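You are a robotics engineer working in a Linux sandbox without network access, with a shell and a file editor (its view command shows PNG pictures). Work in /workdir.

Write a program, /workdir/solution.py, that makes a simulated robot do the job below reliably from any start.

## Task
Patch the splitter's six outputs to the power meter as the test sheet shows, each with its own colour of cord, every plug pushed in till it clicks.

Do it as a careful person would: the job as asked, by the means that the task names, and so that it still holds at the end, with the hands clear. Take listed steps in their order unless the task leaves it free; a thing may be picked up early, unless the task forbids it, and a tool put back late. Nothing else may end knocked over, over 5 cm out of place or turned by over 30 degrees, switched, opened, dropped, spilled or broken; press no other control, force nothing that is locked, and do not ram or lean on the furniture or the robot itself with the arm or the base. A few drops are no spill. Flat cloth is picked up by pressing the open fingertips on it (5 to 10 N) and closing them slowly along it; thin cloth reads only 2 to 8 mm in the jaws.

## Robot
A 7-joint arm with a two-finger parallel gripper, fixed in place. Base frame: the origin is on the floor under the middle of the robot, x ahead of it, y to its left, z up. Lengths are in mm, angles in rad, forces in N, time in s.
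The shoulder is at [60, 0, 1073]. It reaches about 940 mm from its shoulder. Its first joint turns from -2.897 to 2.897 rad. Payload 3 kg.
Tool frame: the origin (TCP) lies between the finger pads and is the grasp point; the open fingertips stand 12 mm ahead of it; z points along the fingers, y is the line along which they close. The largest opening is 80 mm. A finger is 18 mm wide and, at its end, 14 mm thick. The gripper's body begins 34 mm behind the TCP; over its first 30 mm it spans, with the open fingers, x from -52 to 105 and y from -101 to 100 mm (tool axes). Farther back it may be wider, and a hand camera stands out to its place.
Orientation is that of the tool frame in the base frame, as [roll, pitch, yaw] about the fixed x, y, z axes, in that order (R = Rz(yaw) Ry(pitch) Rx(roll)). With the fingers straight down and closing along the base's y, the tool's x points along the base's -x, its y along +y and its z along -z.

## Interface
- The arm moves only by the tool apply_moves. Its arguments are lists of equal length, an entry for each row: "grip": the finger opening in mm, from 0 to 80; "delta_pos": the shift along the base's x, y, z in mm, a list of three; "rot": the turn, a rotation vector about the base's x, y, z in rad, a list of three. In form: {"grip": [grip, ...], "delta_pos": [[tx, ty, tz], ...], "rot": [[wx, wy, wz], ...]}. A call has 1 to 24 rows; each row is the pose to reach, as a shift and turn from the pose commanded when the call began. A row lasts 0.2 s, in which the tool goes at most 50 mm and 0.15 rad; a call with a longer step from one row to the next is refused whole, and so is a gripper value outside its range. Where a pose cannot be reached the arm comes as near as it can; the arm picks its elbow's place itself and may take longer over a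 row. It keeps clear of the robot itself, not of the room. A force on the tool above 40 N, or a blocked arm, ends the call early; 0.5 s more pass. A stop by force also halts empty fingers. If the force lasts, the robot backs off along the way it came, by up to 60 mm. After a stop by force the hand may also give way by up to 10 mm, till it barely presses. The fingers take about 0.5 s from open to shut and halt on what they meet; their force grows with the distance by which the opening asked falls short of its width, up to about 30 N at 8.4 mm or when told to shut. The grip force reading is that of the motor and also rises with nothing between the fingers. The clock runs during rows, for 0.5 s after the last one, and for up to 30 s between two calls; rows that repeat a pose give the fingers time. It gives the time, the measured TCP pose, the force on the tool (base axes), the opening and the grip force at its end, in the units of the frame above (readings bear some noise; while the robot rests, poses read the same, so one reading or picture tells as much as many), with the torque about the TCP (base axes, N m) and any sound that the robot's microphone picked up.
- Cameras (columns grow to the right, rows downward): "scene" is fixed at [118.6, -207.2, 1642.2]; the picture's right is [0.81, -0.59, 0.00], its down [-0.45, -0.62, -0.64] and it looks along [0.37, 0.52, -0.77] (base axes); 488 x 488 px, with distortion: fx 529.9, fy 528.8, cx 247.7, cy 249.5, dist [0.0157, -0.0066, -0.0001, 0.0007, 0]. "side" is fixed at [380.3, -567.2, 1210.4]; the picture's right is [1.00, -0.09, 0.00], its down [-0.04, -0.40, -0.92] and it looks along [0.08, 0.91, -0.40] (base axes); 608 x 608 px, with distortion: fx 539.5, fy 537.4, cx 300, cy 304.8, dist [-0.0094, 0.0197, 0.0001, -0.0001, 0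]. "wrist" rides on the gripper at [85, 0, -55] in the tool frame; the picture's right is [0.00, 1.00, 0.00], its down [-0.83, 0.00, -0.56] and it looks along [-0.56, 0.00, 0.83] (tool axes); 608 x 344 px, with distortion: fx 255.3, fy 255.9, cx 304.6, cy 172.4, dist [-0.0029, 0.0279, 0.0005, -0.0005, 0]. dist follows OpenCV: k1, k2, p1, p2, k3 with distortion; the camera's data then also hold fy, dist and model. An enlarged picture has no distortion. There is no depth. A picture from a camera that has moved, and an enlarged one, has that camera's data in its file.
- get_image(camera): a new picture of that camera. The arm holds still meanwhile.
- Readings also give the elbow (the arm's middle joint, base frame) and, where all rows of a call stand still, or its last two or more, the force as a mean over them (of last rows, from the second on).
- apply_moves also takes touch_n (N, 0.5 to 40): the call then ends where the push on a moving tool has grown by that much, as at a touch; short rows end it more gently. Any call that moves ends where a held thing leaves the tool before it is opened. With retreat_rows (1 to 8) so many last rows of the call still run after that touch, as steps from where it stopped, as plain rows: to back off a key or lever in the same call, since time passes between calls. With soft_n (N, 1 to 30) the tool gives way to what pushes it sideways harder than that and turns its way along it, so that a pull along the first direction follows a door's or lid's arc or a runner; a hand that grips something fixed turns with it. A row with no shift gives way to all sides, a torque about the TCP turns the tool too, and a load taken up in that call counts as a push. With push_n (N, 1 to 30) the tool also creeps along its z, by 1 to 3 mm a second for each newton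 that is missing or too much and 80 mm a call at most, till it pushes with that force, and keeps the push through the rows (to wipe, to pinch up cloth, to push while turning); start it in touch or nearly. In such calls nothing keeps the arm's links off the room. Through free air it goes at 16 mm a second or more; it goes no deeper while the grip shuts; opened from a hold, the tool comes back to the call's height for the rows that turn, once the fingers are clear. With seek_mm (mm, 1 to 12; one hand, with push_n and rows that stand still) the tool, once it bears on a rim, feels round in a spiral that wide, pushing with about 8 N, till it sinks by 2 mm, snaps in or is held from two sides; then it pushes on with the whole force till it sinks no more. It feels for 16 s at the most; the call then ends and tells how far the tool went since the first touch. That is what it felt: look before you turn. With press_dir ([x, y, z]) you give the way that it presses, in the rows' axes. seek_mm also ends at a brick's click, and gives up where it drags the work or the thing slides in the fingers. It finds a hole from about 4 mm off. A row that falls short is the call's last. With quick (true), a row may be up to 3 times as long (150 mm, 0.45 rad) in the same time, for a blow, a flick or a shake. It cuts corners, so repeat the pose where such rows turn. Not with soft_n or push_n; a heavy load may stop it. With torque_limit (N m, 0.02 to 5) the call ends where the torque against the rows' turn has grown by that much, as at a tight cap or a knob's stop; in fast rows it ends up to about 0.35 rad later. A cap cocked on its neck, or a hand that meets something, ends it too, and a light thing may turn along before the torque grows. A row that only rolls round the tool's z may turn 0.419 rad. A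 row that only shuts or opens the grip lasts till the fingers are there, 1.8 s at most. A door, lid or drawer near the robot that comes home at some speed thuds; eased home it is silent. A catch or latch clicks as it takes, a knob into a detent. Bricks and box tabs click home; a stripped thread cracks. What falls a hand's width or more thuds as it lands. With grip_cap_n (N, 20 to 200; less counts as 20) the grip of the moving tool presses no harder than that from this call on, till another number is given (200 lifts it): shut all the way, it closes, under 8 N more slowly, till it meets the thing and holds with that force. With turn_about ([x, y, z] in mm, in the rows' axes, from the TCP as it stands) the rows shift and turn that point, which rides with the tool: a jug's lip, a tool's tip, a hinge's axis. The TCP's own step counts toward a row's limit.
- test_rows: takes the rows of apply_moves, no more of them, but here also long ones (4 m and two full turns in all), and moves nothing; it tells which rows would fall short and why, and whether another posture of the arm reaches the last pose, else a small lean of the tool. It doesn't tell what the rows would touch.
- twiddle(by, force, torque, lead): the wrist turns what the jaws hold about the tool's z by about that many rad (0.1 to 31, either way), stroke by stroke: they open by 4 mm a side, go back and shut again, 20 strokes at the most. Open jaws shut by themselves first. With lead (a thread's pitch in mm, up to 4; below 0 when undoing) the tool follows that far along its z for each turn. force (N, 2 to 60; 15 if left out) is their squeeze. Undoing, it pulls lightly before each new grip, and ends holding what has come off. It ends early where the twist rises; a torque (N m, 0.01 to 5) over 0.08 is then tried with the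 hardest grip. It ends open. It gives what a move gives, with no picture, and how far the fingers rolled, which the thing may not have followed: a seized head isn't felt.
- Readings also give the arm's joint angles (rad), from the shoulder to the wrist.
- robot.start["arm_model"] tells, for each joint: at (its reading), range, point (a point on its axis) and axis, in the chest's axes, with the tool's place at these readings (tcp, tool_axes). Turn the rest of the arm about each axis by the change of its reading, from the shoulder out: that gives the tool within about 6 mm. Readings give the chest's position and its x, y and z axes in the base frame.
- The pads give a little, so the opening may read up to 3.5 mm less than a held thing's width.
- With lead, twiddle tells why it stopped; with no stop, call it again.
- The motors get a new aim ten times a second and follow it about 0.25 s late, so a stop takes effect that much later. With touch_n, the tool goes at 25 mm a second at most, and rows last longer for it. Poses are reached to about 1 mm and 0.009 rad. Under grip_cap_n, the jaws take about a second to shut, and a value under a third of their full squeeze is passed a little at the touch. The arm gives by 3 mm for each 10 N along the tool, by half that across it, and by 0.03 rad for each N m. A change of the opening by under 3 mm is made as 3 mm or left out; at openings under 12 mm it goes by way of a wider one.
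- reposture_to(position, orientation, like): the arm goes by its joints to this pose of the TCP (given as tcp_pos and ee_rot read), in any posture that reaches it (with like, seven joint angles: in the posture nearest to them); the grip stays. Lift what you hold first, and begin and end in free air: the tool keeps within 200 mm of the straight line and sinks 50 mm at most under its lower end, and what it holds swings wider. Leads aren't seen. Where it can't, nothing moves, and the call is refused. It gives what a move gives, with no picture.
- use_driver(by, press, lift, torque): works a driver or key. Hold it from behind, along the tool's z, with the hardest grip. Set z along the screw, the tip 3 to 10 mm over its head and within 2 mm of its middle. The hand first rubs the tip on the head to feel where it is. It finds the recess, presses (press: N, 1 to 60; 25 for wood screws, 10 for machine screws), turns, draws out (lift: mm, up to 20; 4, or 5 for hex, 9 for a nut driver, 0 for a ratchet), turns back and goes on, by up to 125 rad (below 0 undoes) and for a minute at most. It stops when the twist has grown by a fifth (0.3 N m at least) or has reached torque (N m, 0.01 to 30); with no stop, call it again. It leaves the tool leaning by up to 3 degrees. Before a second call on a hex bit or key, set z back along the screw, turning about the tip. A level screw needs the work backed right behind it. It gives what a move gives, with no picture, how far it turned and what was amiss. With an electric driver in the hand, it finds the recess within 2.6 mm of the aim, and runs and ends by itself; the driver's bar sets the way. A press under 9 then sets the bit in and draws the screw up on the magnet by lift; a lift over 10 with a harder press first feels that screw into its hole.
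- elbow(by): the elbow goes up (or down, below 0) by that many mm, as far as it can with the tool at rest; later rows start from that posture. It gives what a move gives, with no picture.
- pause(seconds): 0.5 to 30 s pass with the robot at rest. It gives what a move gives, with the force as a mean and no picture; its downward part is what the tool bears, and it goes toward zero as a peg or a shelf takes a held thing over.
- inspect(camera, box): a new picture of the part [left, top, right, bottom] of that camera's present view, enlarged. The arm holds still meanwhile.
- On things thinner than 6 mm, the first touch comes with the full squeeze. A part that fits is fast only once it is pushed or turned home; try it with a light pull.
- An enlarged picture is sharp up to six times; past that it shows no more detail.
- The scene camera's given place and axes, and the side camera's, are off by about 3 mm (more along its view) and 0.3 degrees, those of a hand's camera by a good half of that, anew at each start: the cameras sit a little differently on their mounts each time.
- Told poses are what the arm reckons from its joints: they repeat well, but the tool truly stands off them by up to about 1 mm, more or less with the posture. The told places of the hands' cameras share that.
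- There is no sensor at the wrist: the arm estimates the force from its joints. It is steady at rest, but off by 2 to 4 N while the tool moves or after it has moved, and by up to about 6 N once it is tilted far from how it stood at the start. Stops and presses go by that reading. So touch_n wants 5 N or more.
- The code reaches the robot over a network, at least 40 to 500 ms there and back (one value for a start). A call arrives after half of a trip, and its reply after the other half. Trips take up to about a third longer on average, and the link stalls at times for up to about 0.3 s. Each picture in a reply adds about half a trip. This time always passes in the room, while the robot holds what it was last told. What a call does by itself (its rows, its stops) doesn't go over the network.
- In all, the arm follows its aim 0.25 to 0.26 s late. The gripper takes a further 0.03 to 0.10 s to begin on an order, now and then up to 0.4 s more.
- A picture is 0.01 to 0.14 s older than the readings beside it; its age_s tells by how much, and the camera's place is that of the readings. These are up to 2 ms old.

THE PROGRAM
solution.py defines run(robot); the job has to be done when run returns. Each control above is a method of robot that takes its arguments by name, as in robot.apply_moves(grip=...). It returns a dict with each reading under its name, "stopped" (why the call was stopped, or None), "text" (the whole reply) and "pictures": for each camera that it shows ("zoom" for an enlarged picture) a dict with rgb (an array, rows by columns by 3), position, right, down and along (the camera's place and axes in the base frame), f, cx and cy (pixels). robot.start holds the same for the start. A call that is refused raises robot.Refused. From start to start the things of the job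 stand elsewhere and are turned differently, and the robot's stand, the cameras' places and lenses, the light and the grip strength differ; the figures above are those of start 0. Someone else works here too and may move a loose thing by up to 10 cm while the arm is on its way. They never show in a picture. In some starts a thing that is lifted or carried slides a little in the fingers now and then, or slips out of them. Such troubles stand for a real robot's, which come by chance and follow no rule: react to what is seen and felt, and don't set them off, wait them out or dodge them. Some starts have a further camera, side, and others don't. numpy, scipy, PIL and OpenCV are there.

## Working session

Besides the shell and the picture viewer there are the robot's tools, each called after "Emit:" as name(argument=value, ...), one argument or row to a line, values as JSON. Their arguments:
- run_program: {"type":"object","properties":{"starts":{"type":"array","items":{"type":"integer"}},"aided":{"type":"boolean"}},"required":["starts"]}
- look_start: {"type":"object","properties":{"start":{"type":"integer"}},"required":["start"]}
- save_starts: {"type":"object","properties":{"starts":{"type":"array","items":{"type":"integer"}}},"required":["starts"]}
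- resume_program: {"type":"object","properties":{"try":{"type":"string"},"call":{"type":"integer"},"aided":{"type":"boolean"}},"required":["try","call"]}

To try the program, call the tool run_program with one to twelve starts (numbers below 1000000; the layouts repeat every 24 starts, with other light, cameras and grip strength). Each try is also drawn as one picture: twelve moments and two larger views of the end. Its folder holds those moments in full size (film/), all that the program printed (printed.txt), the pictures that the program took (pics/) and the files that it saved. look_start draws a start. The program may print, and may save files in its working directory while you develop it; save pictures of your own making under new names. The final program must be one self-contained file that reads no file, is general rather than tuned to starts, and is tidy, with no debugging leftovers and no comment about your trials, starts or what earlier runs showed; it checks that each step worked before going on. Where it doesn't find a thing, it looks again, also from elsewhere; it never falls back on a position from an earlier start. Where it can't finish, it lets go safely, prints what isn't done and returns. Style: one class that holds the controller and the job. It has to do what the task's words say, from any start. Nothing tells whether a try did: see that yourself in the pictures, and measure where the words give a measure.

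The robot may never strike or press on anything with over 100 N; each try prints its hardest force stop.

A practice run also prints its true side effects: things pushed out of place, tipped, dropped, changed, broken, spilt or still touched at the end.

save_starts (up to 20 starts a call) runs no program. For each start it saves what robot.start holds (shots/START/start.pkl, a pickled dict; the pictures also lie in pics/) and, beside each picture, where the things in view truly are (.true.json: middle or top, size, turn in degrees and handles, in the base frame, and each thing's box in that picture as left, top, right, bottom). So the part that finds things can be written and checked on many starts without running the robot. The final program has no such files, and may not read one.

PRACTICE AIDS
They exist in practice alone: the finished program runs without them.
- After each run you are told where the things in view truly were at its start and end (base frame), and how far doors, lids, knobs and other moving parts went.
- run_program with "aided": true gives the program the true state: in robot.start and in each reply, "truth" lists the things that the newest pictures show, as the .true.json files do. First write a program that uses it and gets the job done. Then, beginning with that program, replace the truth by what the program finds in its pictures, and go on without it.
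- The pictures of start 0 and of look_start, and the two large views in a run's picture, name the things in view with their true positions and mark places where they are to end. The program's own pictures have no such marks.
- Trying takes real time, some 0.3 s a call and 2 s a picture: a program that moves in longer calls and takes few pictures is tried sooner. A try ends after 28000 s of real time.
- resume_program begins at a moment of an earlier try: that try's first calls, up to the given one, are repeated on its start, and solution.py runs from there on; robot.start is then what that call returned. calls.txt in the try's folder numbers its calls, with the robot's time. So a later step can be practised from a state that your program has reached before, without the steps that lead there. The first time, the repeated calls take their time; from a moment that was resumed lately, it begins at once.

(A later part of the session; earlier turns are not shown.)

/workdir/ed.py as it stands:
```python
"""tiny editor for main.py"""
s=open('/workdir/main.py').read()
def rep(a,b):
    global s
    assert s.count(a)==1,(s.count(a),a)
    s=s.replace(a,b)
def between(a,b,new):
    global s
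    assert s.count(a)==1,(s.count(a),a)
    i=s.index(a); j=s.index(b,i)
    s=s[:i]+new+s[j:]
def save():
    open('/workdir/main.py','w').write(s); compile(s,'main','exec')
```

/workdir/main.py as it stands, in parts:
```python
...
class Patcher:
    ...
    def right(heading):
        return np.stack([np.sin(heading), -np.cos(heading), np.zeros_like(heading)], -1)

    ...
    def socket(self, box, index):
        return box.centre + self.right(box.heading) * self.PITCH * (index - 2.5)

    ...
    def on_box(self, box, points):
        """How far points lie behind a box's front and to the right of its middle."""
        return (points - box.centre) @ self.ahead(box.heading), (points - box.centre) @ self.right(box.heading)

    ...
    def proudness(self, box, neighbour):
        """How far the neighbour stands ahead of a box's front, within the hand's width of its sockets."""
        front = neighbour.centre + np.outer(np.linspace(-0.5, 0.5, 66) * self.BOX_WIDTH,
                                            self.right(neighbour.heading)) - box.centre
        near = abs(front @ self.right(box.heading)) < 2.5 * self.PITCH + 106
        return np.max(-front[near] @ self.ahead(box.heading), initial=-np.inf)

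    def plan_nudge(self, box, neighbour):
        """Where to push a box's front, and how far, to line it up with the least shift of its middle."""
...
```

Emit:
resume_program(
  try="runs/065_start98",
  call=530,
  aided=true,
)

```text
start 98: the program ran to its end; ended at 956 s after 4 calls; force stops 0; side effects: none; picture: runs/071_start98/film.png
truly, at the start (base frame, mm): blue patch cord middle [622.0, 192.0, 742.0]; blue plug middle [666.0, 487.0, 744.0], turned -8.0 degrees; blue plug middle [579.0, -104.0, 744.0], turned 172.0 degrees; orange patch cord middle [442.0, 110.0, 742.0]; orange plug middle [443.0, 408.0, 744.0], turned 0.0 degrees; orange plug middle [442.0, -188.0, 744.0], turned 180.0 degrees; green patch cord middle [630.0, 170.0, 742.0]; green plug middle [619.0, 465.0, 744.0], turned 1.0 degrees; green plug middle [635.0, -126.0, 744.0], turned -178.0 degrees; brown patch cord middle [538.0, 182.0, 742.0]; brown plug middle [560.0, 480.0, 744.0], turned -4.0 degrees; brown plug middle [517.0, -115.0, 744.0], turned 176.0 degrees; red patch cord middle [696.0, 57.0, 742.0]; red plug middle [660.0, 353.0, 744.0], turned 6.0 degrees; red plug middle [735.0, -239.0, 744.0], turned -173.0 degrees; yellow patch cord middle [470.0, 73.0, 742.0]
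truly, at the end (base frame, mm): blue patch cord middle [586.0, 146.0, 754.0]; blue plug middle [674.0, 341.0, 782.0], turned -84.0 degrees; blue plug middle [708.0, -55.0, 782.0], turned -83.0 degrees; orange patch cord middle [550.0, 136.0, 756.0]; orange plug middle [678.0, 303.0, 783.0], turned -84.0 degrees; orange plug middle [698.0, 20.0, 782.0], turned -82.0 degrees; green patch cord middle [593.0, 42.0, 751.0]; green plug middle [683.0, 265.0, 782.0], turned -83.0 degrees; green plug middle [718.0, -131.0, 782.0], turned -82.0 degrees; brown patch cord middle [580.0, 128.0, 754.0]; brown plug middle [686.0, 227.0, 782.0], turned -84.0 degrees; brown plug middle [703.0, -17.0, 782.0], turned -83.0 degrees; red patch cord middle [598.0, 20.0, 752.0]; red plug middle [691.0, 190.0, 782.0], turned -84.0 degrees; red plug middle [723.0, -168.0, 782.0], turned -83.0 degrees; yellow patch cord middle [561.0, 38.0, 755.0]
[]
```

```bash
cd /workdir && cut -c1-200 runs/071_start98/log.txt | grep -v "  seated"; tail -12 solution.py | cut -c1-420
```

```text
remeasured [700.4 247.3 782.1] 6.4 13.6 moved 4.5
remeasured [726.8 -72.5 781.7] 7.6 15.7 moved 47.3
check 0 []

def run(robot):
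    P = Patcher(robot); P.table = 739.18; P.mount = np.array([2.72, 2.78, -0.22]); P.gains = np.array([0.996399998664856, 0.9855999946594238, 1.0185999870300293])
    P.boxes = [SimpleNamespace(centre=np.array(c), heading=h, origin=np.array(o)) for (c, h), o in zip([([700.6, 247.3, 782.1], 0.1065), ([726.7, -72.4, 781.9], 0.1326)], [[788.2, 253.7, 781.8], [765.8, -47.6, 781.6]])]
    P.sheet = {'blue': (0, 2), 'orange': (1, 0), 'green': (2, 4), 'brown': (3, 1), 'red': (4, 5), 'yellow': (5, 3)}; P.plugged = {('green', 0), ('blue', 1), ('yellow', 1), ('blue', 0), ('orange', 1), ('brown', 1), ('red', 0), ('brown', 0), ('yellow', 0), ('orange', 0), ('green', 1), ('red', 1)}
    def tr(colour, c):
        t = min((t for t in P.truth if t['name'] == colour + ' plug'), key=lambda t: np.linalg.norm(np.array(t['centre']) - c))
        return t
    def at(colour, x, y):
        p = SimpleNamespace(colour=colour, centre=P.at_height(np.array([x, y, 0.]), 4), heading=0., likeness=0., chart=None); P.loose.append(p); return p
    P.widths = [8.0]; P.check_sockets(); P.restore(0); P.restore(1); P.rise()
    _print([(c, e) for c in P.sheet for e in P.open_ends(c)])
```

```bash
cd /workdir && cat > /tmp/e2.py <<'EOF'
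from ed import *
between("    def has_room(self, colour, end):","    def plan_nudge(",'''    def proudness(self, box, neighbour, sockets=range(6)):
        """How far the neighbour stands ahead of a box's front, within the hand's width of these sockets."""
        depth, across = self.on_box(box, neighbour.centre + np.outer(
            np.linspace(-0.5, 0.5, 66) * self.BOX_WIDTH, self.right(neighbour.heading)))
        near = abs(across[:, None] - self.PITCH * (np.array(sockets) - 2.5)).min(1) < 106
        return np.max(-depth[near], initial=-np.inf)

    def has_room(self, colour, end):
        """Whether the neighbouring box leaves the hand room at a socket."""
        return self.proudness(self.boxes[end], self.boxes[1 - end], [self.sheet[colour][end]]) < self.PROUD_LIMIT + 3

''')
save()
EOF
PYTHONPATH=/workdir python3 /tmp/e2.py && python3 mkexp.py 065 98 951 /tmp/b.txt
```

```text
call 530
```

Emit:
resume_program(
  try="runs/065_start98",
  call=530,
  aided=true,
)

```text
start 98: the program ran to its end; ended at 982 s after 25 calls; force stops 0; side effects: none; picture: runs/072_start98/film.png
truly, at the start (base frame, mm): blue patch cord middle [622.0, 192.0, 742.0]; blue plug middle [666.0, 487.0, 744.0], turned -8.0 degrees; blue plug middle [579.0, -104.0, 744.0], turned 172.0 degrees; orange patch cord middle [442.0, 110.0, 742.0]; orange plug middle [443.0, 408.0, 744.0], turned 0.0 degrees; orange plug middle [442.0, -188.0, 744.0], turned 180.0 degrees; green patch cord middle [630.0, 170.0, 742.0]; green plug middle [619.0, 465.0, 744.0], turned 1.0 degrees; green plug middle [635.0, -126.0, 744.0], turned -178.0 degrees; brown patch cord middle [538.0, 182.0, 742.0]; brown plug middle [560.0, 480.0, 744.0], turned -4.0 degrees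; brown plug middle [517.0, -115.0, 744.0], turned 176.0 degrees; red patch cord middle [696.0, 57.0, 742.0]; red plug middle [660.0, 353.0, 744.0], turned 6.0 degrees; red plug middle [735.0, -239.0, 744.0], turned -173.0 degrees; yellow patch cord middle [470.0, 73.0, 742.0]
truly, at the end (base frame, mm): blue patch cord middle [580.0, 149.0, 754.0]; blue plug middle [674.0, 341.0, 782.0], turned -84.0 degrees; blue plug middle [700.0, -44.0, 782.0], turned -86.0 degrees; orange patch cord middle [549.0, 139.0, 756.0]; orange plug middle [678.0, 303.0, 783.0], turned -84.0 degrees; orange plug middle [696.0, 32.0, 782.0], turned -86.0 degrees; green patch cord middle [585.0, 45.0, 751.0]; green plug middle [683.0, 265.0, 782.0], turned -83.0 degrees; green plug middle [706.0, -120.0, 782.0], turned -86.0 degrees; brown patch cord middle [577.0, 131.0, 754.0]; brown plug middle [686.0, 227.0, 782.0], turned -84.0 degrees; brown plug middle [698.0, -6.0, 782.0], turned -87.0 degrees; red patch cord middle [588.0, 23.0, 752.0]; red plug middle [691.0, 190.0, 782.0], turned -84.0 degrees; red plug middle [708.0, -158.0, 782.0], turned -87.0 degrees; yellow patch cord middle [555.0, 39.0, 755.0]
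[]
```

```bash
cd /workdir && cut -c1-200 runs/072_start98/log.txt | grep -v "  seated"
```

```text
remeasured [700.6 247.3 782.4] 6.5 13.9 moved 4.4
remeasured [726.6 -72.5 782.1] 7.6 16.3 moved 47.1
check 0 []
  grip seated yellow 1 7.7
  lift [727.5 -72.  781.5] 7.7 13.1 need 0 spare -15.5 1.0 [705.8 -94.4 793.7] [  0.2   0.5 -13.4]
  lift [727.  -69.7 786.8] 6.7 12.2 need 0 spare -14.5 1.0 [705.  -91.1 799.9] [  6.  -2. -14.]
  lift [723.4 -65.8 785.7] 5.2 12.4 need 0 spare -7.1 1.0 [700.6 -86.7 798.9] [  6.2  -4.2 -17. ]
  lift [720.7 -62.3 785.5] 3.8 12.6 need 0 spare -1.4 1.0 [697.2 -82.7 799.3] [  6.9  -0.8 -17. ]
remeasured [718.2 -62.5 782.2] 3.9 15.8 moved 38.3
check 0 []
```

```bash
cd /workdir && CAP=2600 python3 dev.py
```

```text
(no output)
```

Emit:
run_program(
  starts=[206,192,195,197,199,200,202,204,205,207,208,209],
)

```text
start 206: the program ran to its end; ended at 2625 s after 1240 calls; force stops 0; side effects: none; picture: runs/073_start206/film.png
truly, at the start (base frame, mm): blue patch cord middle [430.0, -461.0, 742.0]; blue plug middle [727.0, -483.0, 744.0], turned -94.0 degrees; blue plug middle [132.0, -439.0, 744.0], turned 86.0 degrees; orange patch cord middle [377.0, -343.0, 742.0]; orange plug middle [675.0, -342.0, 744.0], turned -90.0 degrees; orange plug middle [79.0, -344.0, 744.0], turned 90.0 degrees; green patch cord middle [323.0, -612.0, 742.0]; green plug middle [618.0, -569.0, 744.0], turned -82.0 degrees; green plug middle [28.0, -656.0, 744.0], turned 98.0 degrees; brown patch cord middle [291.0, -386.0, 742.0]; brown plug middle [586.0, -426.0, 744.0], turned -97.0 degrees; brown plug middle [-5.0, -359.0, 744.0], turned 84.0 degrees; red patch cord middle [249.0, -505.0, 742.0]; red plug middle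 [547.0, -499.0, 744.0], turned -89.0 degrees; red plug middle [-49.0, -512.0, 744.0], turned 91.0 degrees; yellow patch cord middle [280.0, -402.0, 742.0]
truly, at the end (base frame, mm): blue patch cord middle [369.0, -530.0, 765.0]; blue plug middle [623.0, -602.0, 782.0], turned 174.0 degrees; blue plug middle [163.0, -564.0, 783.0], turned -146.0 degrees; orange patch cord middle [452.0, -405.0, 757.0]; orange plug middle [584.0, -598.0, 782.0], turned 177.0 degrees; orange plug middle [346.0, -395.0, 747.0], turned 132.0 degrees; green patch cord middle [294.0, -593.0, 755.0]; green plug middle [546.0, -593.0, 782.0], turned 177.0 degrees; green plug middle [10.0, -670.0, 744.0], turned 91.0 degrees; brown patch cord middle [333.0, -449.0, 754.0]; brown plug middle [509.0, -590.0, 782.0], turned 174.0 degrees; brown plug middle [194.0, -542.0, 783.0], turned -145.0 degrees; red patch cord middle [284.0, -544.0, 753.0]; red plug middle [471.0, -586.0, 781.0], turned 176.0 degrees; red plug middle [69.0, -628.0, 784.0], turned -146.0 degrees; yellow patch cord middle [301.0, -457.0, 752.0]
stopped: cap
not done: the orange plug at channel A, the green plug at channel E, the blue plug at channel C (no click was heard), the yellow plug at channel D (no click was
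time 2625

start 192: the program ran to its end; ended at 1055 s after 547 calls; force stops 1, the hardest at 40 N; side effects: none; picture: runs/073_start192/film.png
truly, at the start (base frame, mm): blue patch cord middle [435.0, 427.0, 742.0]; blue plug middle [436.0, 725.0, 744.0], turned 0.0 degrees; blue plug middle [437.0, 129.0, 744.0], turned -180.0 degrees; orange patch cord middle [374.0, 309.0, 742.0]; orange plug middle [352.0, 603.0, 744.0], turned 2.0 degrees; orange plug middle [388.0, 18.0, 744.0], turned -173.0 degrees; green patch cord middle [562.0, 391.0, 742.0]; green plug middle [592.0, 687.0, 744.0], turned -6.0 degrees; green plug middle [533.0, 94.0, 744.0], turned 174.0 degrees; brown patch cord middle [445.0, 264.0, 743.0]; brown plug middle [331.0, 525.0, 746.0], turned 45.0 degrees; brown plug middle [477.0, -28.0, 744.0], turned -176.0 degrees; red patch cord middle [586.0, 235.0, 742.0]; red plug middle [592.0, 533.0, 744.0], turned -1.0 degrees; red plug middle [581.0, -64.0, 744.0], turned 179.0 degrees; yellow patch cord middle [346.0, 433.0, 742.0]
truly, at the end (base frame, mm): blue patch cord middle [482.0, 446.0, 754.0]; blue plug middle [630.0, 625.0, 782.0], turned -92.0 degrees; blue plug middle [589.0, 267.0, 782.0], turned -103.0 degrees; orange patch cord middle [473.0, 475.0, 755.0]; orange plug middle [630.0, 587.0, 782.0], turned -93.0 degrees; orange plug middle [606.0, 342.0, 782.0], turned -103.0 degrees; green patch cord middle [479.0, 396.0, 755.0]; green plug middle [627.0, 549.0, 782.0], turned -93.0 degrees; green plug middle [573.0, 193.0, 782.0], turned -103.0 degrees; brown patch cord middle [480.0, 377.0, 756.0]; brown plug middle [627.0, 511.0, 782.0], turned -92.0 degrees; brown plug middle [599.0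, 304.0, 782.0], turned -103.0 degrees; red patch cord middle [467.0, 315.0, 754.0]; red plug middle [624.0, 473.0, 782.0], turned -92.0 degrees; red plug middle [565.0, 156.0, 783.0], turned -103.0 degrees; yellow patch cord middle [453.0, 348.0, 756.0]
all twelve plugs are seated
time 1055

start 195: the program ran to its end; ended at 748 s after 403 calls; force stops 0; side effects: none; picture: runs/073_start195/film.png
truly, at the start (base frame, mm): blue patch cord middle [513.0, 310.0, 742.0]; blue plug middle [568.0, 603.0, 744.0], turned -11.0 degrees; blue plug middle [458.0, 17.0, 745.0], turned 169.0 degrees; orange patch cord middle [405.0, 152.0, 742.0]; orange plug middle [398.0, 450.0, 744.0], turned 1.0 degrees; orange plug middle [413.0, -146.0, 744.0], turned -179.0 degrees; green patch cord middle [580.0, 354.0, 742.0]; green plug middle [625.0, 649.0, 744.0], turned -9.0 degrees; green plug middle [535.0, 59.0, 744.0], turned 171.0 degrees; brown patch cord middle [441.0, 240.0, 742.0]; brown plug middle [443.0, 539.0, 744.0], turned 0.0 degrees; brown plug middle [439.0, -58.0, 744.0], turned 180.0 degrees; red patch cord middle [474.0, 204.0, 742.0]; red plug middle [479.0, 502.0, 744.0], turned -1.0 degrees; red plug middle [470.0, -94.0, 744.0], turned 179.0 degrees; yellow patch cord middle [323.0, 204.0, 742.0]
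truly, at the end (base frame, mm): blue patch cord middle [479.0, 338.0, 754.0]; blue plug middle [599.0, 531.0, 782.0], turned -91.0 degrees; blue plug middle [605.0, 154.0, 782.0], turned -90.0 degrees; orange patch cord middle [476.0, 325.0, 756.0]; orange plug middle [600.0, 493.0, 782.0], turned -91.0 degrees; orange plug middle [606.0, 230.0, 782.0], turned -89.0 degrees; green patch cord middle [483.0, 276.0, 753.0]; green plug middle [598.0, 455.0, 782.0], turned -91.0 degrees; green plug middle [607.0, 78.0, 782.0], turned -90.0 degrees; brown patch cord middle [455.0, 309.0, 754.0]; brown plug middle [598.0, 417.0, 782.0], turned -91.0 degrees; brown plug middle [606.0, 192.0, 782.0], turned -90.0 degrees; red patch cord middle [475.0, 230.0, 755.0]; red plug middle [597.0, 379.0, 782.0], turned -91.0 degrees; red plug middle [607.0, 40.0, 782.0], turned -90.0 degrees; yellow patch cord middle [454.0, 226.0, 756.0]
all twelve plugs are seated
time 748

start 197: the program ran to its end; ended at 856 s after 471 calls; force stops 0; side effects: none; picture: runs/073_start197/film.png
truly, at the start (base frame, mm): blue patch cord middle [559.0, 362.0, 742.0]; blue plug middle [592.0, 655.0, 744.0], turned 3.0 degrees; blue plug middle [581.0, 71.0, 744.0], turned -160.0 degrees; orange patch cord middle [384.0, 214.0, 742.0]; orange plug middle [361.0, 512.0, 744.0], turned 4.0 degrees; orange plug middle [407.0, -83.0, 744.0], turned -176.0 degrees; green patch cord middle [588.0, 336.0, 742.0]; green plug middle [551.0, 628.0, 744.0], turned 8.0 degrees; green plug middle [601.0, 42.0, 744.0], turned -177.0 degrees; brown patch cord middle [462.0, 305.0, 742.0]; brown plug middle [461.0, 603.0, 744.0], turned 0.0 degrees; brown plug middle [464.0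, 7.0, 744.0], turned -180.0 degrees; red patch cord middle [497.0, 226.0, 742.0]; red plug middle [488.0, 524.0, 744.0], turned 2.0 degrees; red plug middle [511.0, -70.0, 744.0], turned -179.0 degrees; yellow patch cord middle [413.0, 297.0, 742.0]
truly, at the end (base frame, mm): blue patch cord middle [494.0, 327.0, 755.0]; blue plug middle [594.0, 522.0, 782.0], turned -82.0 degrees; blue plug middle [632.0, 144.0, 782.0], turned -86.0 degrees; orange patch cord middle [490.0, 294.0, 756.0]; orange plug middle [600.0, 485.0, 782.0], turned -81.0 degrees; orange plug middle [626.0, 220.0, 783.0], turned -85.0 degrees; green patch cord middle [508.0, 240.0, 752.0]; green plug middle [604.0, 447.0, 781.0], turned -81.0 degrees; green plug middle [639.0, 68.0, 782.0], turned -85.0 degrees; brown patch cord middle [479.0, 271.0, 755.0]; brown plug middle [612.0, 410.0, 782.0], turned -81.0 degrees; brown plug middle [629.0, 182.0, 782.0], turned -85.0 degrees; red patch cord middle [497.0, 193.0, 754.0]; red plug middle [617.0, 372.0, 782.0], turned -81.0 degrees; red plug middle [641.0, 31.0, 782.0], turned -86.0 degrees; yellow patch cord middle [486.0, 236.0, 757.0]
all twelve plugs are seated
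time 856

start 199: the program ran to its end; ended at 966 s after 481 calls; force stops 1, the hardest at 40 N; side effects: none; picture: runs/073_start199/film.png
truly, at the start (base frame, mm): blue patch cord middle [650.0, 341.0, 742.0]; blue plug middle [655.0, 638.0, 744.0], turned 0.0 degrees; blue plug middle [651.0, 44.0, 744.0], turned 175.0 degrees; orange patch cord middle [454.0, 66.0, 742.0]; orange plug middle [450.0, 364.0, 744.0], turned 1.0 degrees; orange plug middle [458.0, -232.0, 744.0], turned -179.0 degrees; green patch cord middle [659.0, 268.0, 742.0]; green plug middle [694.0, 563.0, 744.0], turned -7.0 degrees; green plug middle [623.0, -28.0, 744.0], turned 173.0 degrees; brown patch cord middle [547.0, 140.0, 742.0]; brown plug middle [534.0, 437.0, 744.0], turned 2.0 degrees; brown plug middle [560.0, -156.0, 744.0], turned -180.0 degrees; red patch cord middle [574.0, 214.0, 742.0]; red plug middle [575.0, 504.0, 744.0], turned -9.0 degrees; red plug middle [580.0, -80.0, 744.0], turned -179.0 degrees; yellow patch cord middle [581.0, 220.0, 742.0]
truly, at the end (base frame, mm): blue patch cord middle [554.0, 293.0, 753.0]; blue plug middle [684.0, 464.0, 782.0], turned -92.0 degrees; blue plug middle [673.0, 98.0, 782.0], turned -94.0 degrees; orange patch cord middle [558.0, 250.0, 758.0]; orange plug middle [683.0, 426.0, 782.0], turned -92.0 degrees; orange plug middle [677.0, 174.0, 782.0], turned -93.0 degrees; green patch cord middle [551.0, 211.0, 754.0]; green plug middle [681.0, 388.0, 782.0], turned -93.0 degrees; green plug middle [670.0, 22.0, 782.0], turned -93.0 degrees; brown patch cord middle [536.0, 237.0, 756.0]; brown plug middle [678.0, 350.0, 782.0], turned -93.0 degrees; brown plug middle [675.0,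 136.0, 782.0], turned -93.0 degrees; red patch cord middle [540.0, 169.0, 756.0]; red plug middle [677.0, 312.0, 782.0], turned -93.0 degrees; red plug middle [667.0, -16.0, 782.0], turned -93.0 degrees; yellow patch cord middle [534.0, 202.0, 754.0]
all twelve plugs are seated
time 966

start 200: the program ran to its end; ended at 728 s after 391 calls; force stops 0; side effects: none; picture: runs/073_start200/film.png
truly, at the start (base frame, mm): blue patch cord middle [550.0, 370.0, 742.0]; blue plug middle [586.0, 666.0, 744.0], turned -7.0 degrees; blue plug middle [513.0, 74.0, 744.0], turned 173.0 degrees; orange patch cord middle [417.0, 191.0, 742.0]; orange plug middle [386.0, 485.0, 744.0], turned 5.0 degrees; orange plug middle [442.0, -103.0, 744.0], turned -174.0 degrees; green patch cord middle [593.0, 330.0, 742.0]; green plug middle [617.0, 627.0, 744.0], turned -5.0 degrees; green plug middle [568.0, 33.0, 744.0], turned 175.0 degrees; brown patch cord middle [471.0, 240.0, 743.0]; brown plug middle [475.0, 526.0, 744.0], turned -17.0 degrees; brown plug middle [484.0, -51.0, 744.0], turned -179.0 degrees; red patch cord middle [475.0, 152.0, 742.0]; red plug middle [485.0, 447.0, 744.0], turned -4.0 degrees; red plug middle [471.0, -143.0, 744.0], turned 179.0 degrees; yellow patch cord middle [424.0, 316.0, 742.0]
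truly, at the end (base frame, mm): blue patch cord middle [486.0, 346.0, 754.0]; blue plug middle [610.0, 513.0, 782.0], turned -84.0 degrees; blue plug middle [622.0, 161.0, 782.0], turned -95.0 degrees; orange patch cord middle [497.0, 300.0, 757.0]; orange plug middle [614.0, 475.0, 782.0], turned -83.0 degrees; orange plug middle [628.0, 237.0, 782.0], turned -94.0 degrees; green patch cord middle [496.0, 290.0, 754.0]; green plug middle [618.0, 438.0, 782.0], turned -84.0 degrees; green plug middle [617.0, 86.0, 782.0], turned -95.0 degrees; brown patch cord middle [498.0, 270.0, 757.0]; brown plug middle [621.0, 400.0, 782.0], turned -84.0 degrees; brown plug middle [627.0, 199.0, 782.0], turned -95.0 degrees; red patch cord middle [533.0, 202.0, 753.0]; red plug middle [627.0, 362.0, 782.0], turned -83.0 degrees; red plug middle [614.0, 48.0, 782.0], turned -95.0 degrees; yellow patch cord middle [479.0, 251.0, 756.0]
all twelve plugs are seated
time 728

start 202: the program ran to its end; ended at 841 s after 411 calls; force stops 0; side effects: none; picture: runs/073_start202/film.png
truly, at the start (base frame, mm): blue patch cord middle [481.0, 466.0, 742.0]; blue plug middle [497.0, 758.0, 744.0], turned -1.0 degrees; blue plug middle [455.0, 178.0, 744.0], turned -173.0 degrees; orange patch cord middle [437.0, 241.0, 742.0]; orange plug middle [399.0, 537.0, 744.0], turned 7.0 degrees; orange plug middle [475.0, -55.0, 744.0], turned -173.0 degrees; green patch cord middle [558.0, 307.0, 742.0]; green plug middle [569.0, 605.0, 744.0], turned -2.0 degrees; green plug middle [547.0, 9.0, 744.0], turned 178.0 degrees; brown patch cord middle [539.0, 416.0, 742.0]; brown plug middle [534.0, 714.0, 744.0], turned 2.0 degrees; brown plug middle [541.0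, 117.0, 744.0], turned -176.0 degrees; red patch cord middle [487.0, 345.0, 743.0]; red plug middle [491.0, 642.0, 745.0], turned 1.0 degrees; red plug middle [479.0, 49.0, 744.0], turned -174.0 degrees; yellow patch cord middle [357.0, 352.0, 742.0]
truly, at the end (base frame, mm): blue patch cord middle [481.0, 440.0, 757.0]; blue plug middle [605.0, 627.0, 783.0], turned -91.0 degrees; blue plug middle [606.0, 250.0, 782.0], turned -90.0 degrees; orange patch cord middle [473.0, 414.0, 756.0]; orange plug middle [604.0, 589.0, 782.0], turned -92.0 degrees; orange plug middle [604.0, 325.0, 782.0], turned -88.0 degrees; green patch cord middle [490.0, 342.0, 753.0]; green plug middle [603.0, 552.0, 782.0], turned -92.0 degrees; green plug middle [606.0, 173.0, 782.0], turned -89.0 degrees; brown patch cord middle [480.0, 428.0, 755.0]; brown plug middle [601.0, 514.0, 782.0], turned -93.0 degrees; brown plug middle [604.0, 287.0, 782.0], turned -88.0 degrees; red patch cord middle [484.0, 330.0, 756.0]; red plug middle [600.0, 476.0, 782.0], turned -93.0 degrees; red plug middle [608.0, 135.0, 782.0], turned -89.0 degrees; yellow patch cord middle [455.0, 330.0, 755.0]
all twelve plugs are seated
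time 840

start 204: the program ran to its end; ended at 835 s after 425 calls; force stops 0; side effects: none; picture: runs/073_start204/film.png
truly, at the start (base frame, mm): blue patch cord middle [254.0, 563.0, 742.0]; blue plug middle [56.0, 785.0, 744.0], turned 42.0 degrees; blue plug middle [452.0, 340.0, 744.0], turned -138.0 degrees; orange patch cord middle [294.0, 322.0, 742.0]; orange plug middle [58.0, 503.0, 744.0], turned 53.0 degrees; orange plug middle [534.0, 149.0, 744.0], turned -129.0 degrees; green patch cord middle [314.0, 637.0, 742.0]; green plug middle [88.0, 832.0, 744.0], turned 49.0 degrees; green plug middle [535.0, 438.0, 744.0], turned -131.0 degrees; brown patch cord middle [339.0, 350.0, 742.0]; brown plug middle [147.0, 574.0, 744.0], turned 39.0 degrees; brown plug middle [513.0, 112.0, 744.0], turned -140.0 degrees; red patch cord middle [424.0, 410.0, 742.0]; red plug middle [243.0, 645.0, 744.0], turned 47.0 degrees; red plug middle [588.0, 161.0, 744.0], turned -147.0 degrees; yellow patch cord middle [228.0, 429.0, 742.0]
truly, at the end (base frame, mm): blue patch cord middle [257.0, 534.0, 754.0]; blue plug middle [205.0, 747.0, 782.0], turned -40.0 degrees; blue plug middle [484.0, 498.0, 781.0], turned -45.0 degrees; orange patch cord middle [251.0, 518.0, 756.0]; orange plug middle [234.0, 722.0, 782.0], turned -40.0 degrees; orange plug middle [432.0, 553.0, 782.0], turned -45.0 degrees; green patch cord middle [306.0, 505.0, 753.0]; green plug middle [263.0, 698.0, 782.0], turned -41.0 degrees; green plug middle [538.0, 445.0, 782.0], turned -45.0 degrees; brown patch cord middle [287.0, 485.0, 756.0]; brown plug middle [292.0, 673.0, 782.0], turned -40.0 degrees; brown plug middle [459.0, 526.0, 782.0], turned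 -44.0 degrees; red patch cord middle [365.0, 484.0, 762.0]; red plug middle [321.0, 649.0, 782.0], turned -40.0 degrees; red plug middle [565.0, 418.0, 782.0], turned -44.0 degrees; yellow patch cord middle [311.0, 465.0, 756.0]
all twelve plugs are seated
time 835

start 205: the program ran to its end; ended at 899 s after 434 calls; force stops 0; side effects: none; picture: runs/073_start205/film.png
truly, at the start (base frame, mm): blue patch cord middle [458.0, 377.0, 742.0]; blue plug middle [458.0, 676.0, 744.0], turned 0.0 degrees; blue plug middle [455.0, 79.0, 744.0], turned 177.0 degrees; orange patch cord middle [334.0, 262.0, 742.0]; orange plug middle [342.0, 561.0, 744.0], turned -2.0 degrees; orange plug middle [326.0, -36.0, 744.0], turned 178.0 degrees; green patch cord middle [556.0, 354.0, 742.0]; green plug middle [536.0, 651.0, 744.0], turned 4.0 degrees; green plug middle [577.0, 56.0, 744.0], turned -176.0 degrees; brown patch cord middle [419.0, 262.0, 742.0]; brown plug middle [430.0, 560.0, 744.0], turned -2.0 degrees; brown plug middle [408.0, -36.0, 744.0], turned 178.0 degrees; red patch cord middle [501.0, 280.0, 742.0]; red plug middle [554.0, 574.0, 744.0], turned -10.0 degrees; red plug middle [448.0, -12.0, 744.0], turned 168.0 degrees; yellow patch cord middle [393.0, 427.0, 742.0]
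truly, at the end (base frame, mm): blue patch cord middle [463.0, 389.0, 755.0]; blue plug middle [571.0, 594.0, 782.0], turned -86.0 degrees; blue plug middle [593.0, 235.0, 782.0], turned -87.0 degrees; orange patch cord middle [441.0, 401.0, 757.0]; orange plug middle [574.0, 557.0, 782.0], turned -86.0 degrees; orange plug middle [590.0, 312.0, 783.0], turned -88.0 degrees; green patch cord middle [467.0, 341.0, 753.0]; green plug middle [576.0, 519.0, 782.0], turned -87.0 degrees; green plug middle [598.0, 159.0, 782.0], turned -87.0 degrees; brown patch cord middle [465.0, 310.0, 758.0]; brown plug middle [579.0, 481.0, 782.0], turned -85.0 degrees; brown plug middle [591.0, 273.0, 783.0], turned -88.0 degrees; red patch cord middle [477.0, 293.0, 752.0]; red plug middle [580.0, 443.0, 782.0], turned -87.0 degrees; red plug middle [599.0, 121.0, 782.0], turned -87.0 degrees; yellow patch cord middle [474.0, 365.0, 759.0]
all twelve plugs are seated
time 898

start 207: the program ran to its end; ended at 846 s after 387 calls; force stops 0; side effects: none; picture: runs/073_start207/film.png
truly, at the start (base frame, mm): blue patch cord middle [559.0, 235.0, 742.0]; blue plug middle [565.0, 533.0, 744.0], turned -1.0 degrees; blue plug middle [553.0, -63.0, 744.0], turned 179.0 degrees; orange patch cord middle [476.0, 179.0, 742.0]; orange plug middle [461.0, 476.0, 744.0], turned 3.0 degrees; orange plug middle [492.0, -118.0, 744.0], turned -177.0 degrees; green patch cord middle [653.0, 219.0, 742.0]; green plug middle [637.0, 517.0, 744.0], turned 3.0 degrees; green plug middle [668.0, -79.0, 744.0], turned -177.0 degrees; brown patch cord middle [625.0, 358.0, 742.0]; brown plug middle [631.0, 656.0, 744.0], turned -1.0 degrees; brown plug middle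 [619.0, 59.0, 744.0], turned 179.0 degrees; red patch cord middle [596.0, 140.0, 742.0]; red plug middle [613.0, 438.0, 744.0], turned -3.0 degrees; red plug middle [578.0, -158.0, 744.0], turned 177.0 degrees; yellow patch cord middle [465.0, 338.0, 742.0]
truly, at the end (base frame, mm): blue patch cord middle [557.0, 278.0, 755.0]; blue plug middle [650.0, 494.0, 782.0], turned -77.0 degrees; blue plug middle [706.0, 136.0, 782.0], turned -88.0 degrees; orange patch cord middle [540.0, 307.0, 755.0]; orange plug middle [659.0, 457.0, 782.0], turned -77.0 degrees; orange plug middle [705.0, 212.0, 782.0], turned -89.0 degrees; green patch cord middle [571.0, 225.0, 754.0]; green plug middle [666.0, 420.0, 782.0], turned -77.0 degrees; green plug middle [710.0, 60.0, 782.0], turned -88.0 degrees; brown patch cord middle [563.0, 323.0, 757.0]; brown plug middle [677.0, 383.0, 782.0], turned -77.0 degrees; brown plug middle [706.0, 174.0, 782.0], turned -89.0 degrees; red patch cord middle [592.0, 175.0, 753.0]; red plug middle [684.0, 346.0, 782.0], turned -77.0 degrees; red plug middle [710.0, 22.0, 782.0], turned -89.0 degrees; yellow patch cord middle [556.0, 227.0, 756.0]
all twelve plugs are seated
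time 846

start 208: the program ran to its end; ended at 943 s after 495 calls; force stops 0; side effects: none; picture: runs/073_start208/film.png
truly, at the start (base frame, mm): blue patch cord middle [626.0, 378.0, 742.0]; blue plug middle [420.0, 593.0, 744.0], turned 34.0 degrees; blue plug middle [847.0, 178.0, 744.0], turned -132.0 degrees; orange patch cord middle [471.0, 378.0, 742.0]; orange plug middle [267.0, 596.0, 744.0], turned 43.0 degrees; orange plug middle [675.0, 160.0, 744.0], turned -137.0 degrees; green patch cord middle [529.0, 493.0, 742.0]; green plug middle [326.0, 711.0, 744.0], turned 43.0 degrees; green plug middle [729.0, 272.0, 746.0], turned -140.0 degrees; brown patch cord middle [549.0, 258.0, 742.0]; brown plug middle [346.0, 477.0, 744.0], turned 43.0 degrees; brown plug middle [752.0, 40.0, 744.0], turned -137.0 degrees; red patch cord middle [564.0, 395.0, 742.0]; red plug middle [370.0, 621.0, 744.0], turned 39.0 degrees; red plug middle [761.0, 171.0, 744.0], turned -139.0 degrees; yellow patch cord middle [455.0, 207.0, 742.0]
truly, at the end (base frame, mm): blue patch cord middle [499.0, 371.0, 752.0]; blue plug middle [431.0, 593.0, 781.0], turned -36.0 degrees; blue plug middle [712.0, 351.0, 782.0], turned -49.0 degrees; orange patch cord middle [475.0, 437.0, 761.0]; orange plug middle [462.0, 570.0, 783.0], turned -37.0 degrees; orange plug middle [662.0, 408.0, 782.0], turned -48.0 degrees; green patch cord middle [528.0, 348.0, 753.0]; green plug middle [492.0, 548.0, 782.0], turned -37.0 degrees; green plug middle [762.0, 293.0, 782.0], turned -49.0 degrees; brown patch cord middle [539.0, 325.0, 755.0]; brown plug middle [523.0, 525.0, 782.0], turned -36.0 degrees; brown plug middle [687.0, 379.0, 782.0],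 turned -49.0 degrees; red patch cord middle [564.0, 311.0, 753.0]; red plug middle [553.0, 503.0, 782.0], turned -37.0 degrees; red plug middle [787.0, 265.0, 782.0], turned -49.0 degrees; yellow patch cord middle [555.0, 295.0, 756.0]
all twelve plugs are seated
time 942

start 209: the program ran to its end; ended at 819 s after 403 calls; force stops 0; side effects: none; picture: runs/073_start209/film.png
truly, at the start (base frame, mm): blue patch cord middle [612.0, 170.0, 742.0]; blue plug middle [606.0, 469.0, 744.0], turned 1.0 degrees; blue plug middle [617.0, -128.0, 744.0], turned -179.0 degrees; orange patch cord middle [510.0, 47.0, 742.0]; orange plug middle [510.0, 345.0, 744.0], turned 0.0 degrees; orange plug middle [510.0, -251.0, 744.0], turned 180.0 degrees; green patch cord middle [696.0, 219.0, 742.0]; green plug middle [704.0, 517.0, 744.0], turned -1.0 degrees; green plug middle [688.0, -79.0, 744.0], turned 179.0 degrees; brown patch cord middle [583.0, 72.0, 742.0]; brown plug middle [589.0, 370.0, 744.0], turned -1.0 degrees; brown plug middle [578.0, -227.0, 744.0], turned 179.0 degrees; red patch cord middle [667.0, 89.0, 742.0]; red plug middle [648.0, 386.0, 744.0], turned 4.0 degrees; red plug middle [686.0, -209.0, 744.0], turned -176.0 degrees; yellow patch cord middle [472.0, 109.0, 742.0]
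truly, at the end (base frame, mm): blue patch cord middle [614.0, 220.0, 754.0]; blue plug middle [753.0, 409.0, 782.0], turned -95.0 degrees; blue plug middle [718.0, 40.0, 782.0], turned -97.0 degrees; orange patch cord middle [606.0, 210.0, 756.0]; orange plug middle [750.0, 371.0, 782.0], turned -95.0 degrees; orange plug middle [728.0, 115.0, 782.0], turned -97.0 degrees; green patch cord middle [607.0, 161.0, 753.0]; green plug middle [746.0, 334.0, 782.0], turned -95.0 degrees; green plug middle [709.0, -36.0, 782.0], turned -97.0 degrees; brown patch cord middle [598.0, 152.0, 756.0]; brown plug middle [743.0, 296.0, 782.0], turned -95.0 degrees; brown plug middle [722.0, 78.0, 782.0], turned -97.0 degrees; red patch cord middle [592.0, 92.0, 754.0]; red plug middle [737.0, 258.0, 782.0], turned -95.0 degrees; red plug middle [703.0, -73.0, 782.0], turned -97.0 degrees; yellow patch cord middle [576.0, 125.0, 756.0]
all twelve plugs are seated
time 818
```

```bash
cd /workdir && W=330 ./L 073 206 0 1100 | head -60
```

```text
52 blu1 (132,-438,176) .99 t0 D|phigh 3.6 7.8 |OK|L54/42|L51/40|L44/35|L38/29|L31/23|L23/17|L22/10|L14/3|L11/0|rm -80 18.4 moved 41.7|wall -1 green 18 0.81|wall 1 green 7 0.95|proud 32.4 None|
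172 gre0 (617,-569,7) .97 t0|rake d 55 c15 stroke 102|h0.5|proud 32.4 None|
202 gre0 (585,-487,0) .98 t1 D|phigh 3.8 7.8 |OK|proud 32.3 None|L0/-25|L0/-26|L0/-19|L0/-10|L0/-2|L0/0|rm -95.3 17.2 moved 13.4|
289 red0 (543,-474,12) .99 t0|rake d 55 c15 stroke 45|h0.4|
318 gre1 (29,-655,-172) .98 t0|rake d 455.9919974159855 c175 stroke 220|h0.9|
350 gre1 (28,-656,-171) .95 t1|rake d 426.6306277806521 c195 stroke 220|h0|
384 gre1 (28,-657,-169) .93 t2|rake d 407.00870351478295 c218 stroke 220|h0.1|
415 gre1 (29,-657,-170) .95 t3|rake d 361.66096077180094 c234 stroke 220|h0.1|
445 gre1 (29,-657,-170) .94 t4|rake d 385.61069477775976 c276 stroke 220|h2.6|
477 gre1 (31,-656,-170) .94 t5|rake d 381.51728603501545 c318 stroke 220|h-0|
508 gre1 (30,-657,-169) .93 t6|rake d 394.4514759178515 c341 stroke 220|h0.2|
543 gre1 (32,-656,-168) .95 t7|rake d 350.555247442356 c365 stroke 220|h0.1|
570 red0 (544,-466,-12) .99 t1 D|phigh 2.7 7.5 |insert 0 -0.6 z -0.3|OK|
642 bro0 (585,-426,-7) .96 t0 D|pdeep 0 7.8 |OK|
700 yel0 (576,-374,5) .98 t0 D|pdeep 0 7.8 |OK|
752 blu0 (729,-483,-7) .98 t0 D|pdeep 0 7.8 |OK|
806 ora1 (78,-344,-179) .97 t0 D|phigh 3.6 7.8 |OK|S0|
881 ora0 (679,-341,4) .94 t0 D|pdeep 0.2 7.8 |OK|
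947 gre1 (34,-654,-170) .98 t8|rake d 386.62291617899405 c545 stroke 220|h0|
979 gre1 (35,-656,-168) .93 t9|rake d 385.124643719332 c470 stroke 220|h-0.1|rm -95.6 11.1 moved 13.7|rm -80.4 16.8 moved 36.7|check 0 [(3, 'blue', 0), (2.2, 'orange', 0)]|S0|
1022 gre0 (544,-590,-83) .94 t2|rake d 180 c95 stroke 195|h-0.2|no green [553 -493 744] 0
```

View /workdir/runs/073_start206/film.png

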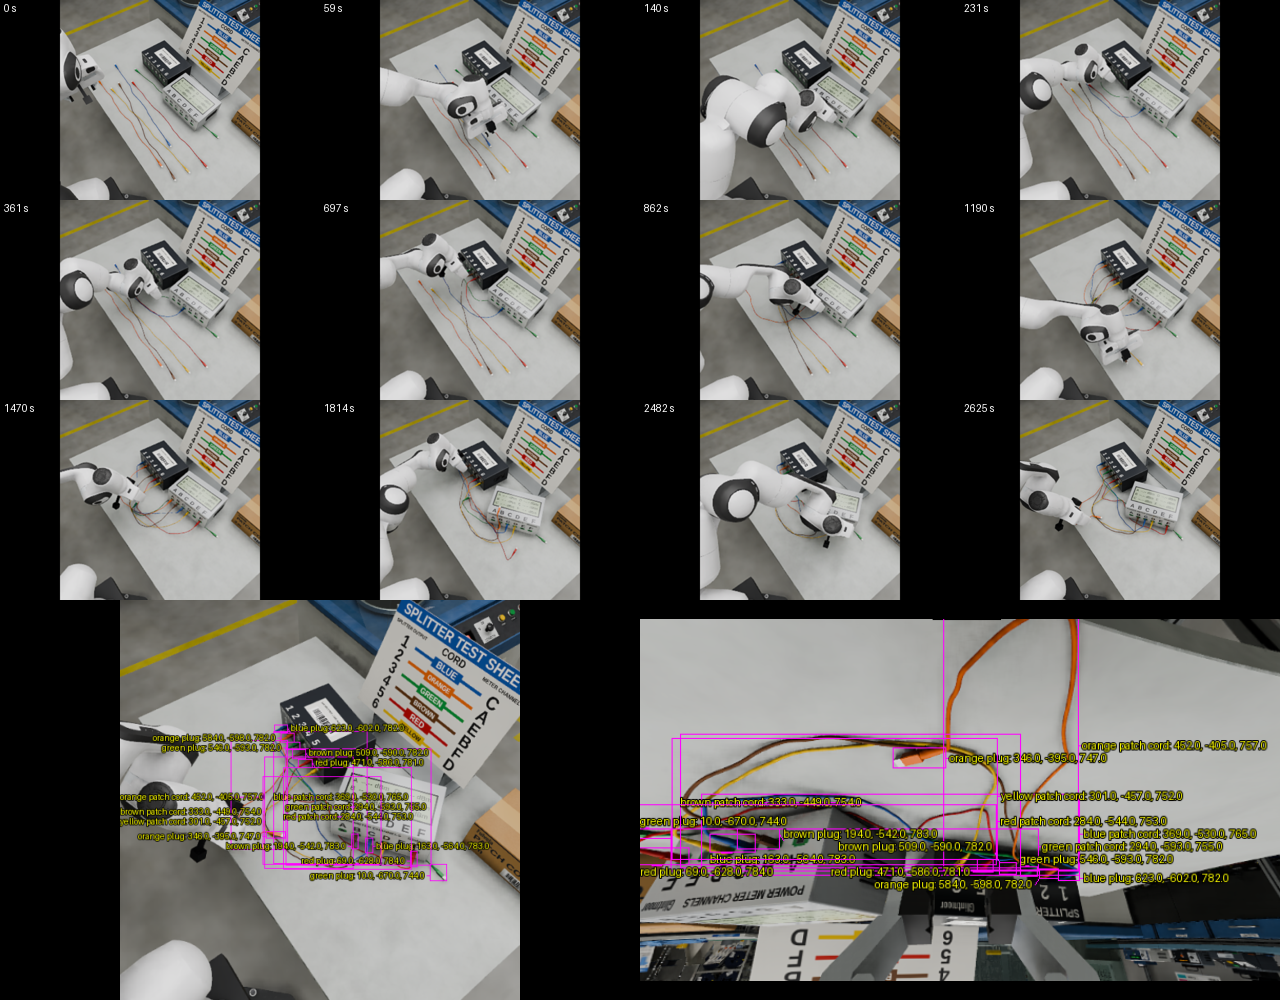

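```bash
cd /workdir && W=420 ./L 073 206 1000 2000 | head -40; sed -n 1,45p runs/073_start206/log.txt | cut -c1-170 | grep -v "press\|seated"; cat rl.py
```

```text
1022 gre0 (544,-590,-83) .94 t2|rake d 180 c95 stroke 195|h-0.2|no green [553 -493 744] 0|S1|
1112 red1 (37,-500,-165) .99 t0 D|pdeep 0.2 7.8 |OK|
1168 bro1 (55,-368,173) .96 t0 D|pdeep 0 7.8 |OK|
1229 yel1 (26,-425,-173) .99 t0 D|pdeep -0.2 7.8 |insert 0 -0.3 z 0|OK|
1313 gre1 (34,-654,-171) .98 t10|rake d 380.72677549559415 c458 stroke 190|h-0|
1348 gre1 (35,-656,-168) .94 t11|
1358 gre1 (35,-654,-171) .98 t16|rm -95.6 10.5 moved 14.1|rm -81 12.3 moved 36.4|S1|rm -95.4 10.6 moved 14.2|rm -80.8 12.5 moved 36.1|S0|
1434 gre0 (409,-428,-62) .78 t9 D X|phigh 3.9 7.8 |failed, arrived False None 7.8 [-5.6 -2 -3.3]|
1473 gre0 (419,-425,-69) .76 t10 D X|R-3 c40 -69 -73 body|h4.3|w7.5|
1503 gre0 (411,-398,-57) .81 t11 D X|R185 c112 266 sk-180 266 cord|h-0|w0|@ 1544 pop None [0, 0, -1]|
1546 gre0 (288,-463,-82) .93 t12 D|pdeep -0 7.8 |failed, arrived False None 7.8 [-3.9 0.2 -3.1]|rm -92.4 11 moved 15.1|rm -55.1 4.2 moved 57.3|check 0 [(3.6, 'blue', 0), (2.4, 'orange', 0), (3.3, 'brown', 0), (3, 'red', 0), (2.6, 'yellow', 0)]|S3|
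1651 red1 (33,-613,-55) .95 t1|rake d 65 c19 stroke 25|h27.5|
1671 red1 (33,-613,-53) .96 t2|R40 c33 -72 -89 cord|h0.2|w0|@ 1693 pop None [-3, -1, -2]|rm -92.5 11.6 moved 14.8|rm -54.6 16.4 moved 66.8|check 1 [(3.9, 'blue', 0), (2.4, 'orange', 0), (3.7, 'brown', 0), (3, 'red', 0), (2.6, 'yellow', 0), (inf, 'bl|
1968 red1 (21,-514,-71) .99 t3 D|pdeep -0.1 7.8 |insert 0 1 z -0.2|insert 0 0.8 z -0.6|OK
box [ 517.  -630.   782.6] -90.0 18.4
box [ 227.1 -579.6  782.1] -85.1 17.9
pads [ 65.5  51.6 227.9] mount [2.03 1.03 0.24]
table 739.62
sheet: 1 blue C, 2 orange A, 3 green E, 4 brown B, 5 red F, 6 yellow D
survey 30 missing 0 [('yellow', -17, -428, -174, 0.96, 160), ('blue', 133, -438, 176, 0.96, 176), ('brown', -5, -358, 173, 0.96, 91), ('red', -50, -512, -178, 0.96, 179),
  wall -1 green 39.0 0.84
  wall 1 green 57.0 0.9
handle by blue 1 [('green', -1), ('green', 1)]
52 handle blue 1 [ 132.2 -438.4] 176 0.99 tries 0 direct True crossed False cord 400 {'body': 40, 'cord': 33, 'pick': 0}
  pick high 3.6 7.8 table 739.6 
  refit [0.2 0.1 0. ] -0.1 22.3 aside -0.0 z 797.2 level 796.2
      @ 97 snap None [-4.0, 12.0, 1.0]
  insert 1 lateral -0.4 z -0.6
the blue plug at channel C clicked in
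  lift [ 228.6 -580.3  789.9] -85.2 24.2 need 54.5 spare 42.3 1 [ 245.6 -554.9  803. ] [  0.2   3.8 -16.3]
  lift [ 227.  -582.7  796.5] -84.8 25.1 need 51.2 spare 39.9 1 [ 242.4 -557.8  810.6] [  5.5   6.2 -15.5]
  lift [ 219.2 -586.2  795.7] -82.7 24.7 need 44.1 spare 35.2 1 [ 234.6 -560.6  809.6] [  3.2  13.1 -11.3]
  lift [ 212.1 -591.3  795.6] -80.8 24.9 need 37.7 spare 29.0 0 [ 226.6 -565.5  809.6] [  0.8  13.1 -11.5]
  lift [ 211.5 -598.2  794.8] -80.8 24.9 need 31.1 spare 22.8 0 [ 226.4 -572.3  808.4] [-2.1 13.4 -9.8]
  lift [ 213.1 -605.1  796. ] -81.3 25.0 need 23.3 spare 16.6 1 [ 228.2 -580.2  809.5] [-0.7 14.2 -9.5]
  lift [ 207.6 -610.8  795. ] -79.7 24.9 need 22.1 spare 10.5 0 [ 221.8 -585.5  808.8] [ -0.2  12.8 -10.1]
  lift [ 208.  -618.4  796. ] -79.8 24.9 need 14.3 spare 3.4 0 [ 222.6 -593.   809.6] [ -1.6  13.4 -11.3]
  lift [ 208.2 -621.6  795.7] -79.9 24.9 need 10.7 spare 0.3 0 [ 223.1 -596.4  809.7] [ -2.3  14.5 -12. ]
remeasured [ 207.3 -618.2  783.6] -80.0 18.4 moved 41.7
check 0 []
  wall -1 green 18.0 0.81
  wall 1 green 7.0 0.95
proud 32.4 None
172 handle green 0 [ 617.  -569.3] 7 0.97 tries 0 direct False crossed False cord 275 {'cord': 102, 'drag': 75, 'rake': 15}
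  rake d 55.0 cost 15 at [ 562. -590.] stroke 102
      @ 188 None stopped in row 12: the force on the tool changed by as much as was ask [-2.0, 2.0, -0.0]
  height 0.5
"""load a run: Patcher with boxes, table, gains from its log"""
import re,glob,numpy as np,off,cv2
from types import SimpleNamespace as NS
good={'blue': (0, 2), 'orange': (1, 0), 'green': (2, 4), 'brown': (3, 1), 'red': (4, 5),'yellow': (5, 3)}
def nums(s): return [float(x) for x in re.findall(r'-?\d+\.?\d*',s)]
def load(run,start,t=0):
    d=f'runs/{run}_start{start}'; P=off.mk(); P.sheet=good; P.boxes=[]; P.dir=d
    P.times={int(l.split()[0]):float(l.split()[1]) for l in open(d+'/calls.txt') if l[0].isdigit()}
    P.pics=sorted(glob.glob(d+'/pics/*wrist.png'),key=lambda f:int(f.split('/')[-1].split('_')[0]))
    shots=[l.split() for l in open(d+'/calls.txt') if 'get_image' in l]
    P.calls={num(f):int(l[0]) for f,l in zip(P.pics[1:],shots)}
    P.times={num(f):float(l[1]) for f,l in zip(P.pics[1:],shots)}
    P.gains=off.see(P,P.pics[1]).gains
    for l in open(d+'/log.txt'):
        m=re.match(r'(?:survey )?(\d+) ',l)
        if m and int(m[1])>max(t,100): break
        n=nums(l)
        if l.startswith('box'): P.boxes.append(NS(centre=np.array(n[:3]),heading=np.radians(n[3])))
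        if l.startswith('pads'):
            P.mount=np.array(n[3:6])
            for b in P.boxes: b.centre=b.centre+P.attitude(b.heading,P.FACE_LEAN).apply(P.mount)
        if l.startswith('table'): P.table=n[0]
        if l.startswith('remeasured'):
            b=min(P.boxes,key=lambda b:np.linalg.norm(b.centre-n[:3])); b.centre=np.array(n[:3]); b.heading=np.radians(n[3])
        m=re.match(r'the (\w+) plug at (\w+) . (clicked|was pressed)',l)
        if m and t: P.plugged.add((m[1],int(m[2]=='channel')))
    return P
def num(f): return int(f.split('/')[-1].split('_')[0])
def pic_at(P,t):
    """last wrist picture taken at or before robot time t"""
    return [f for f in P.pics if P.times.get(num(f),0)<=t+0.6][-1]
def plan(P,f,back=150,across=0,size=(1000,560),scale=1.0):
    v=off.see(P,f); h=P.work_heading(); o=P.work_point(back-size[1]/2,across-size[0]/2)+[0,0,2]
    im=P.rectify(v,v.rgb,o,P.right(h)/scale,-P.ahead(h)/scale,(int(size[0]*scale),int(size[1]*scale)))
    return np.clip(im[...,::-1]*1.1,0,255).astype(np.uint8)
```

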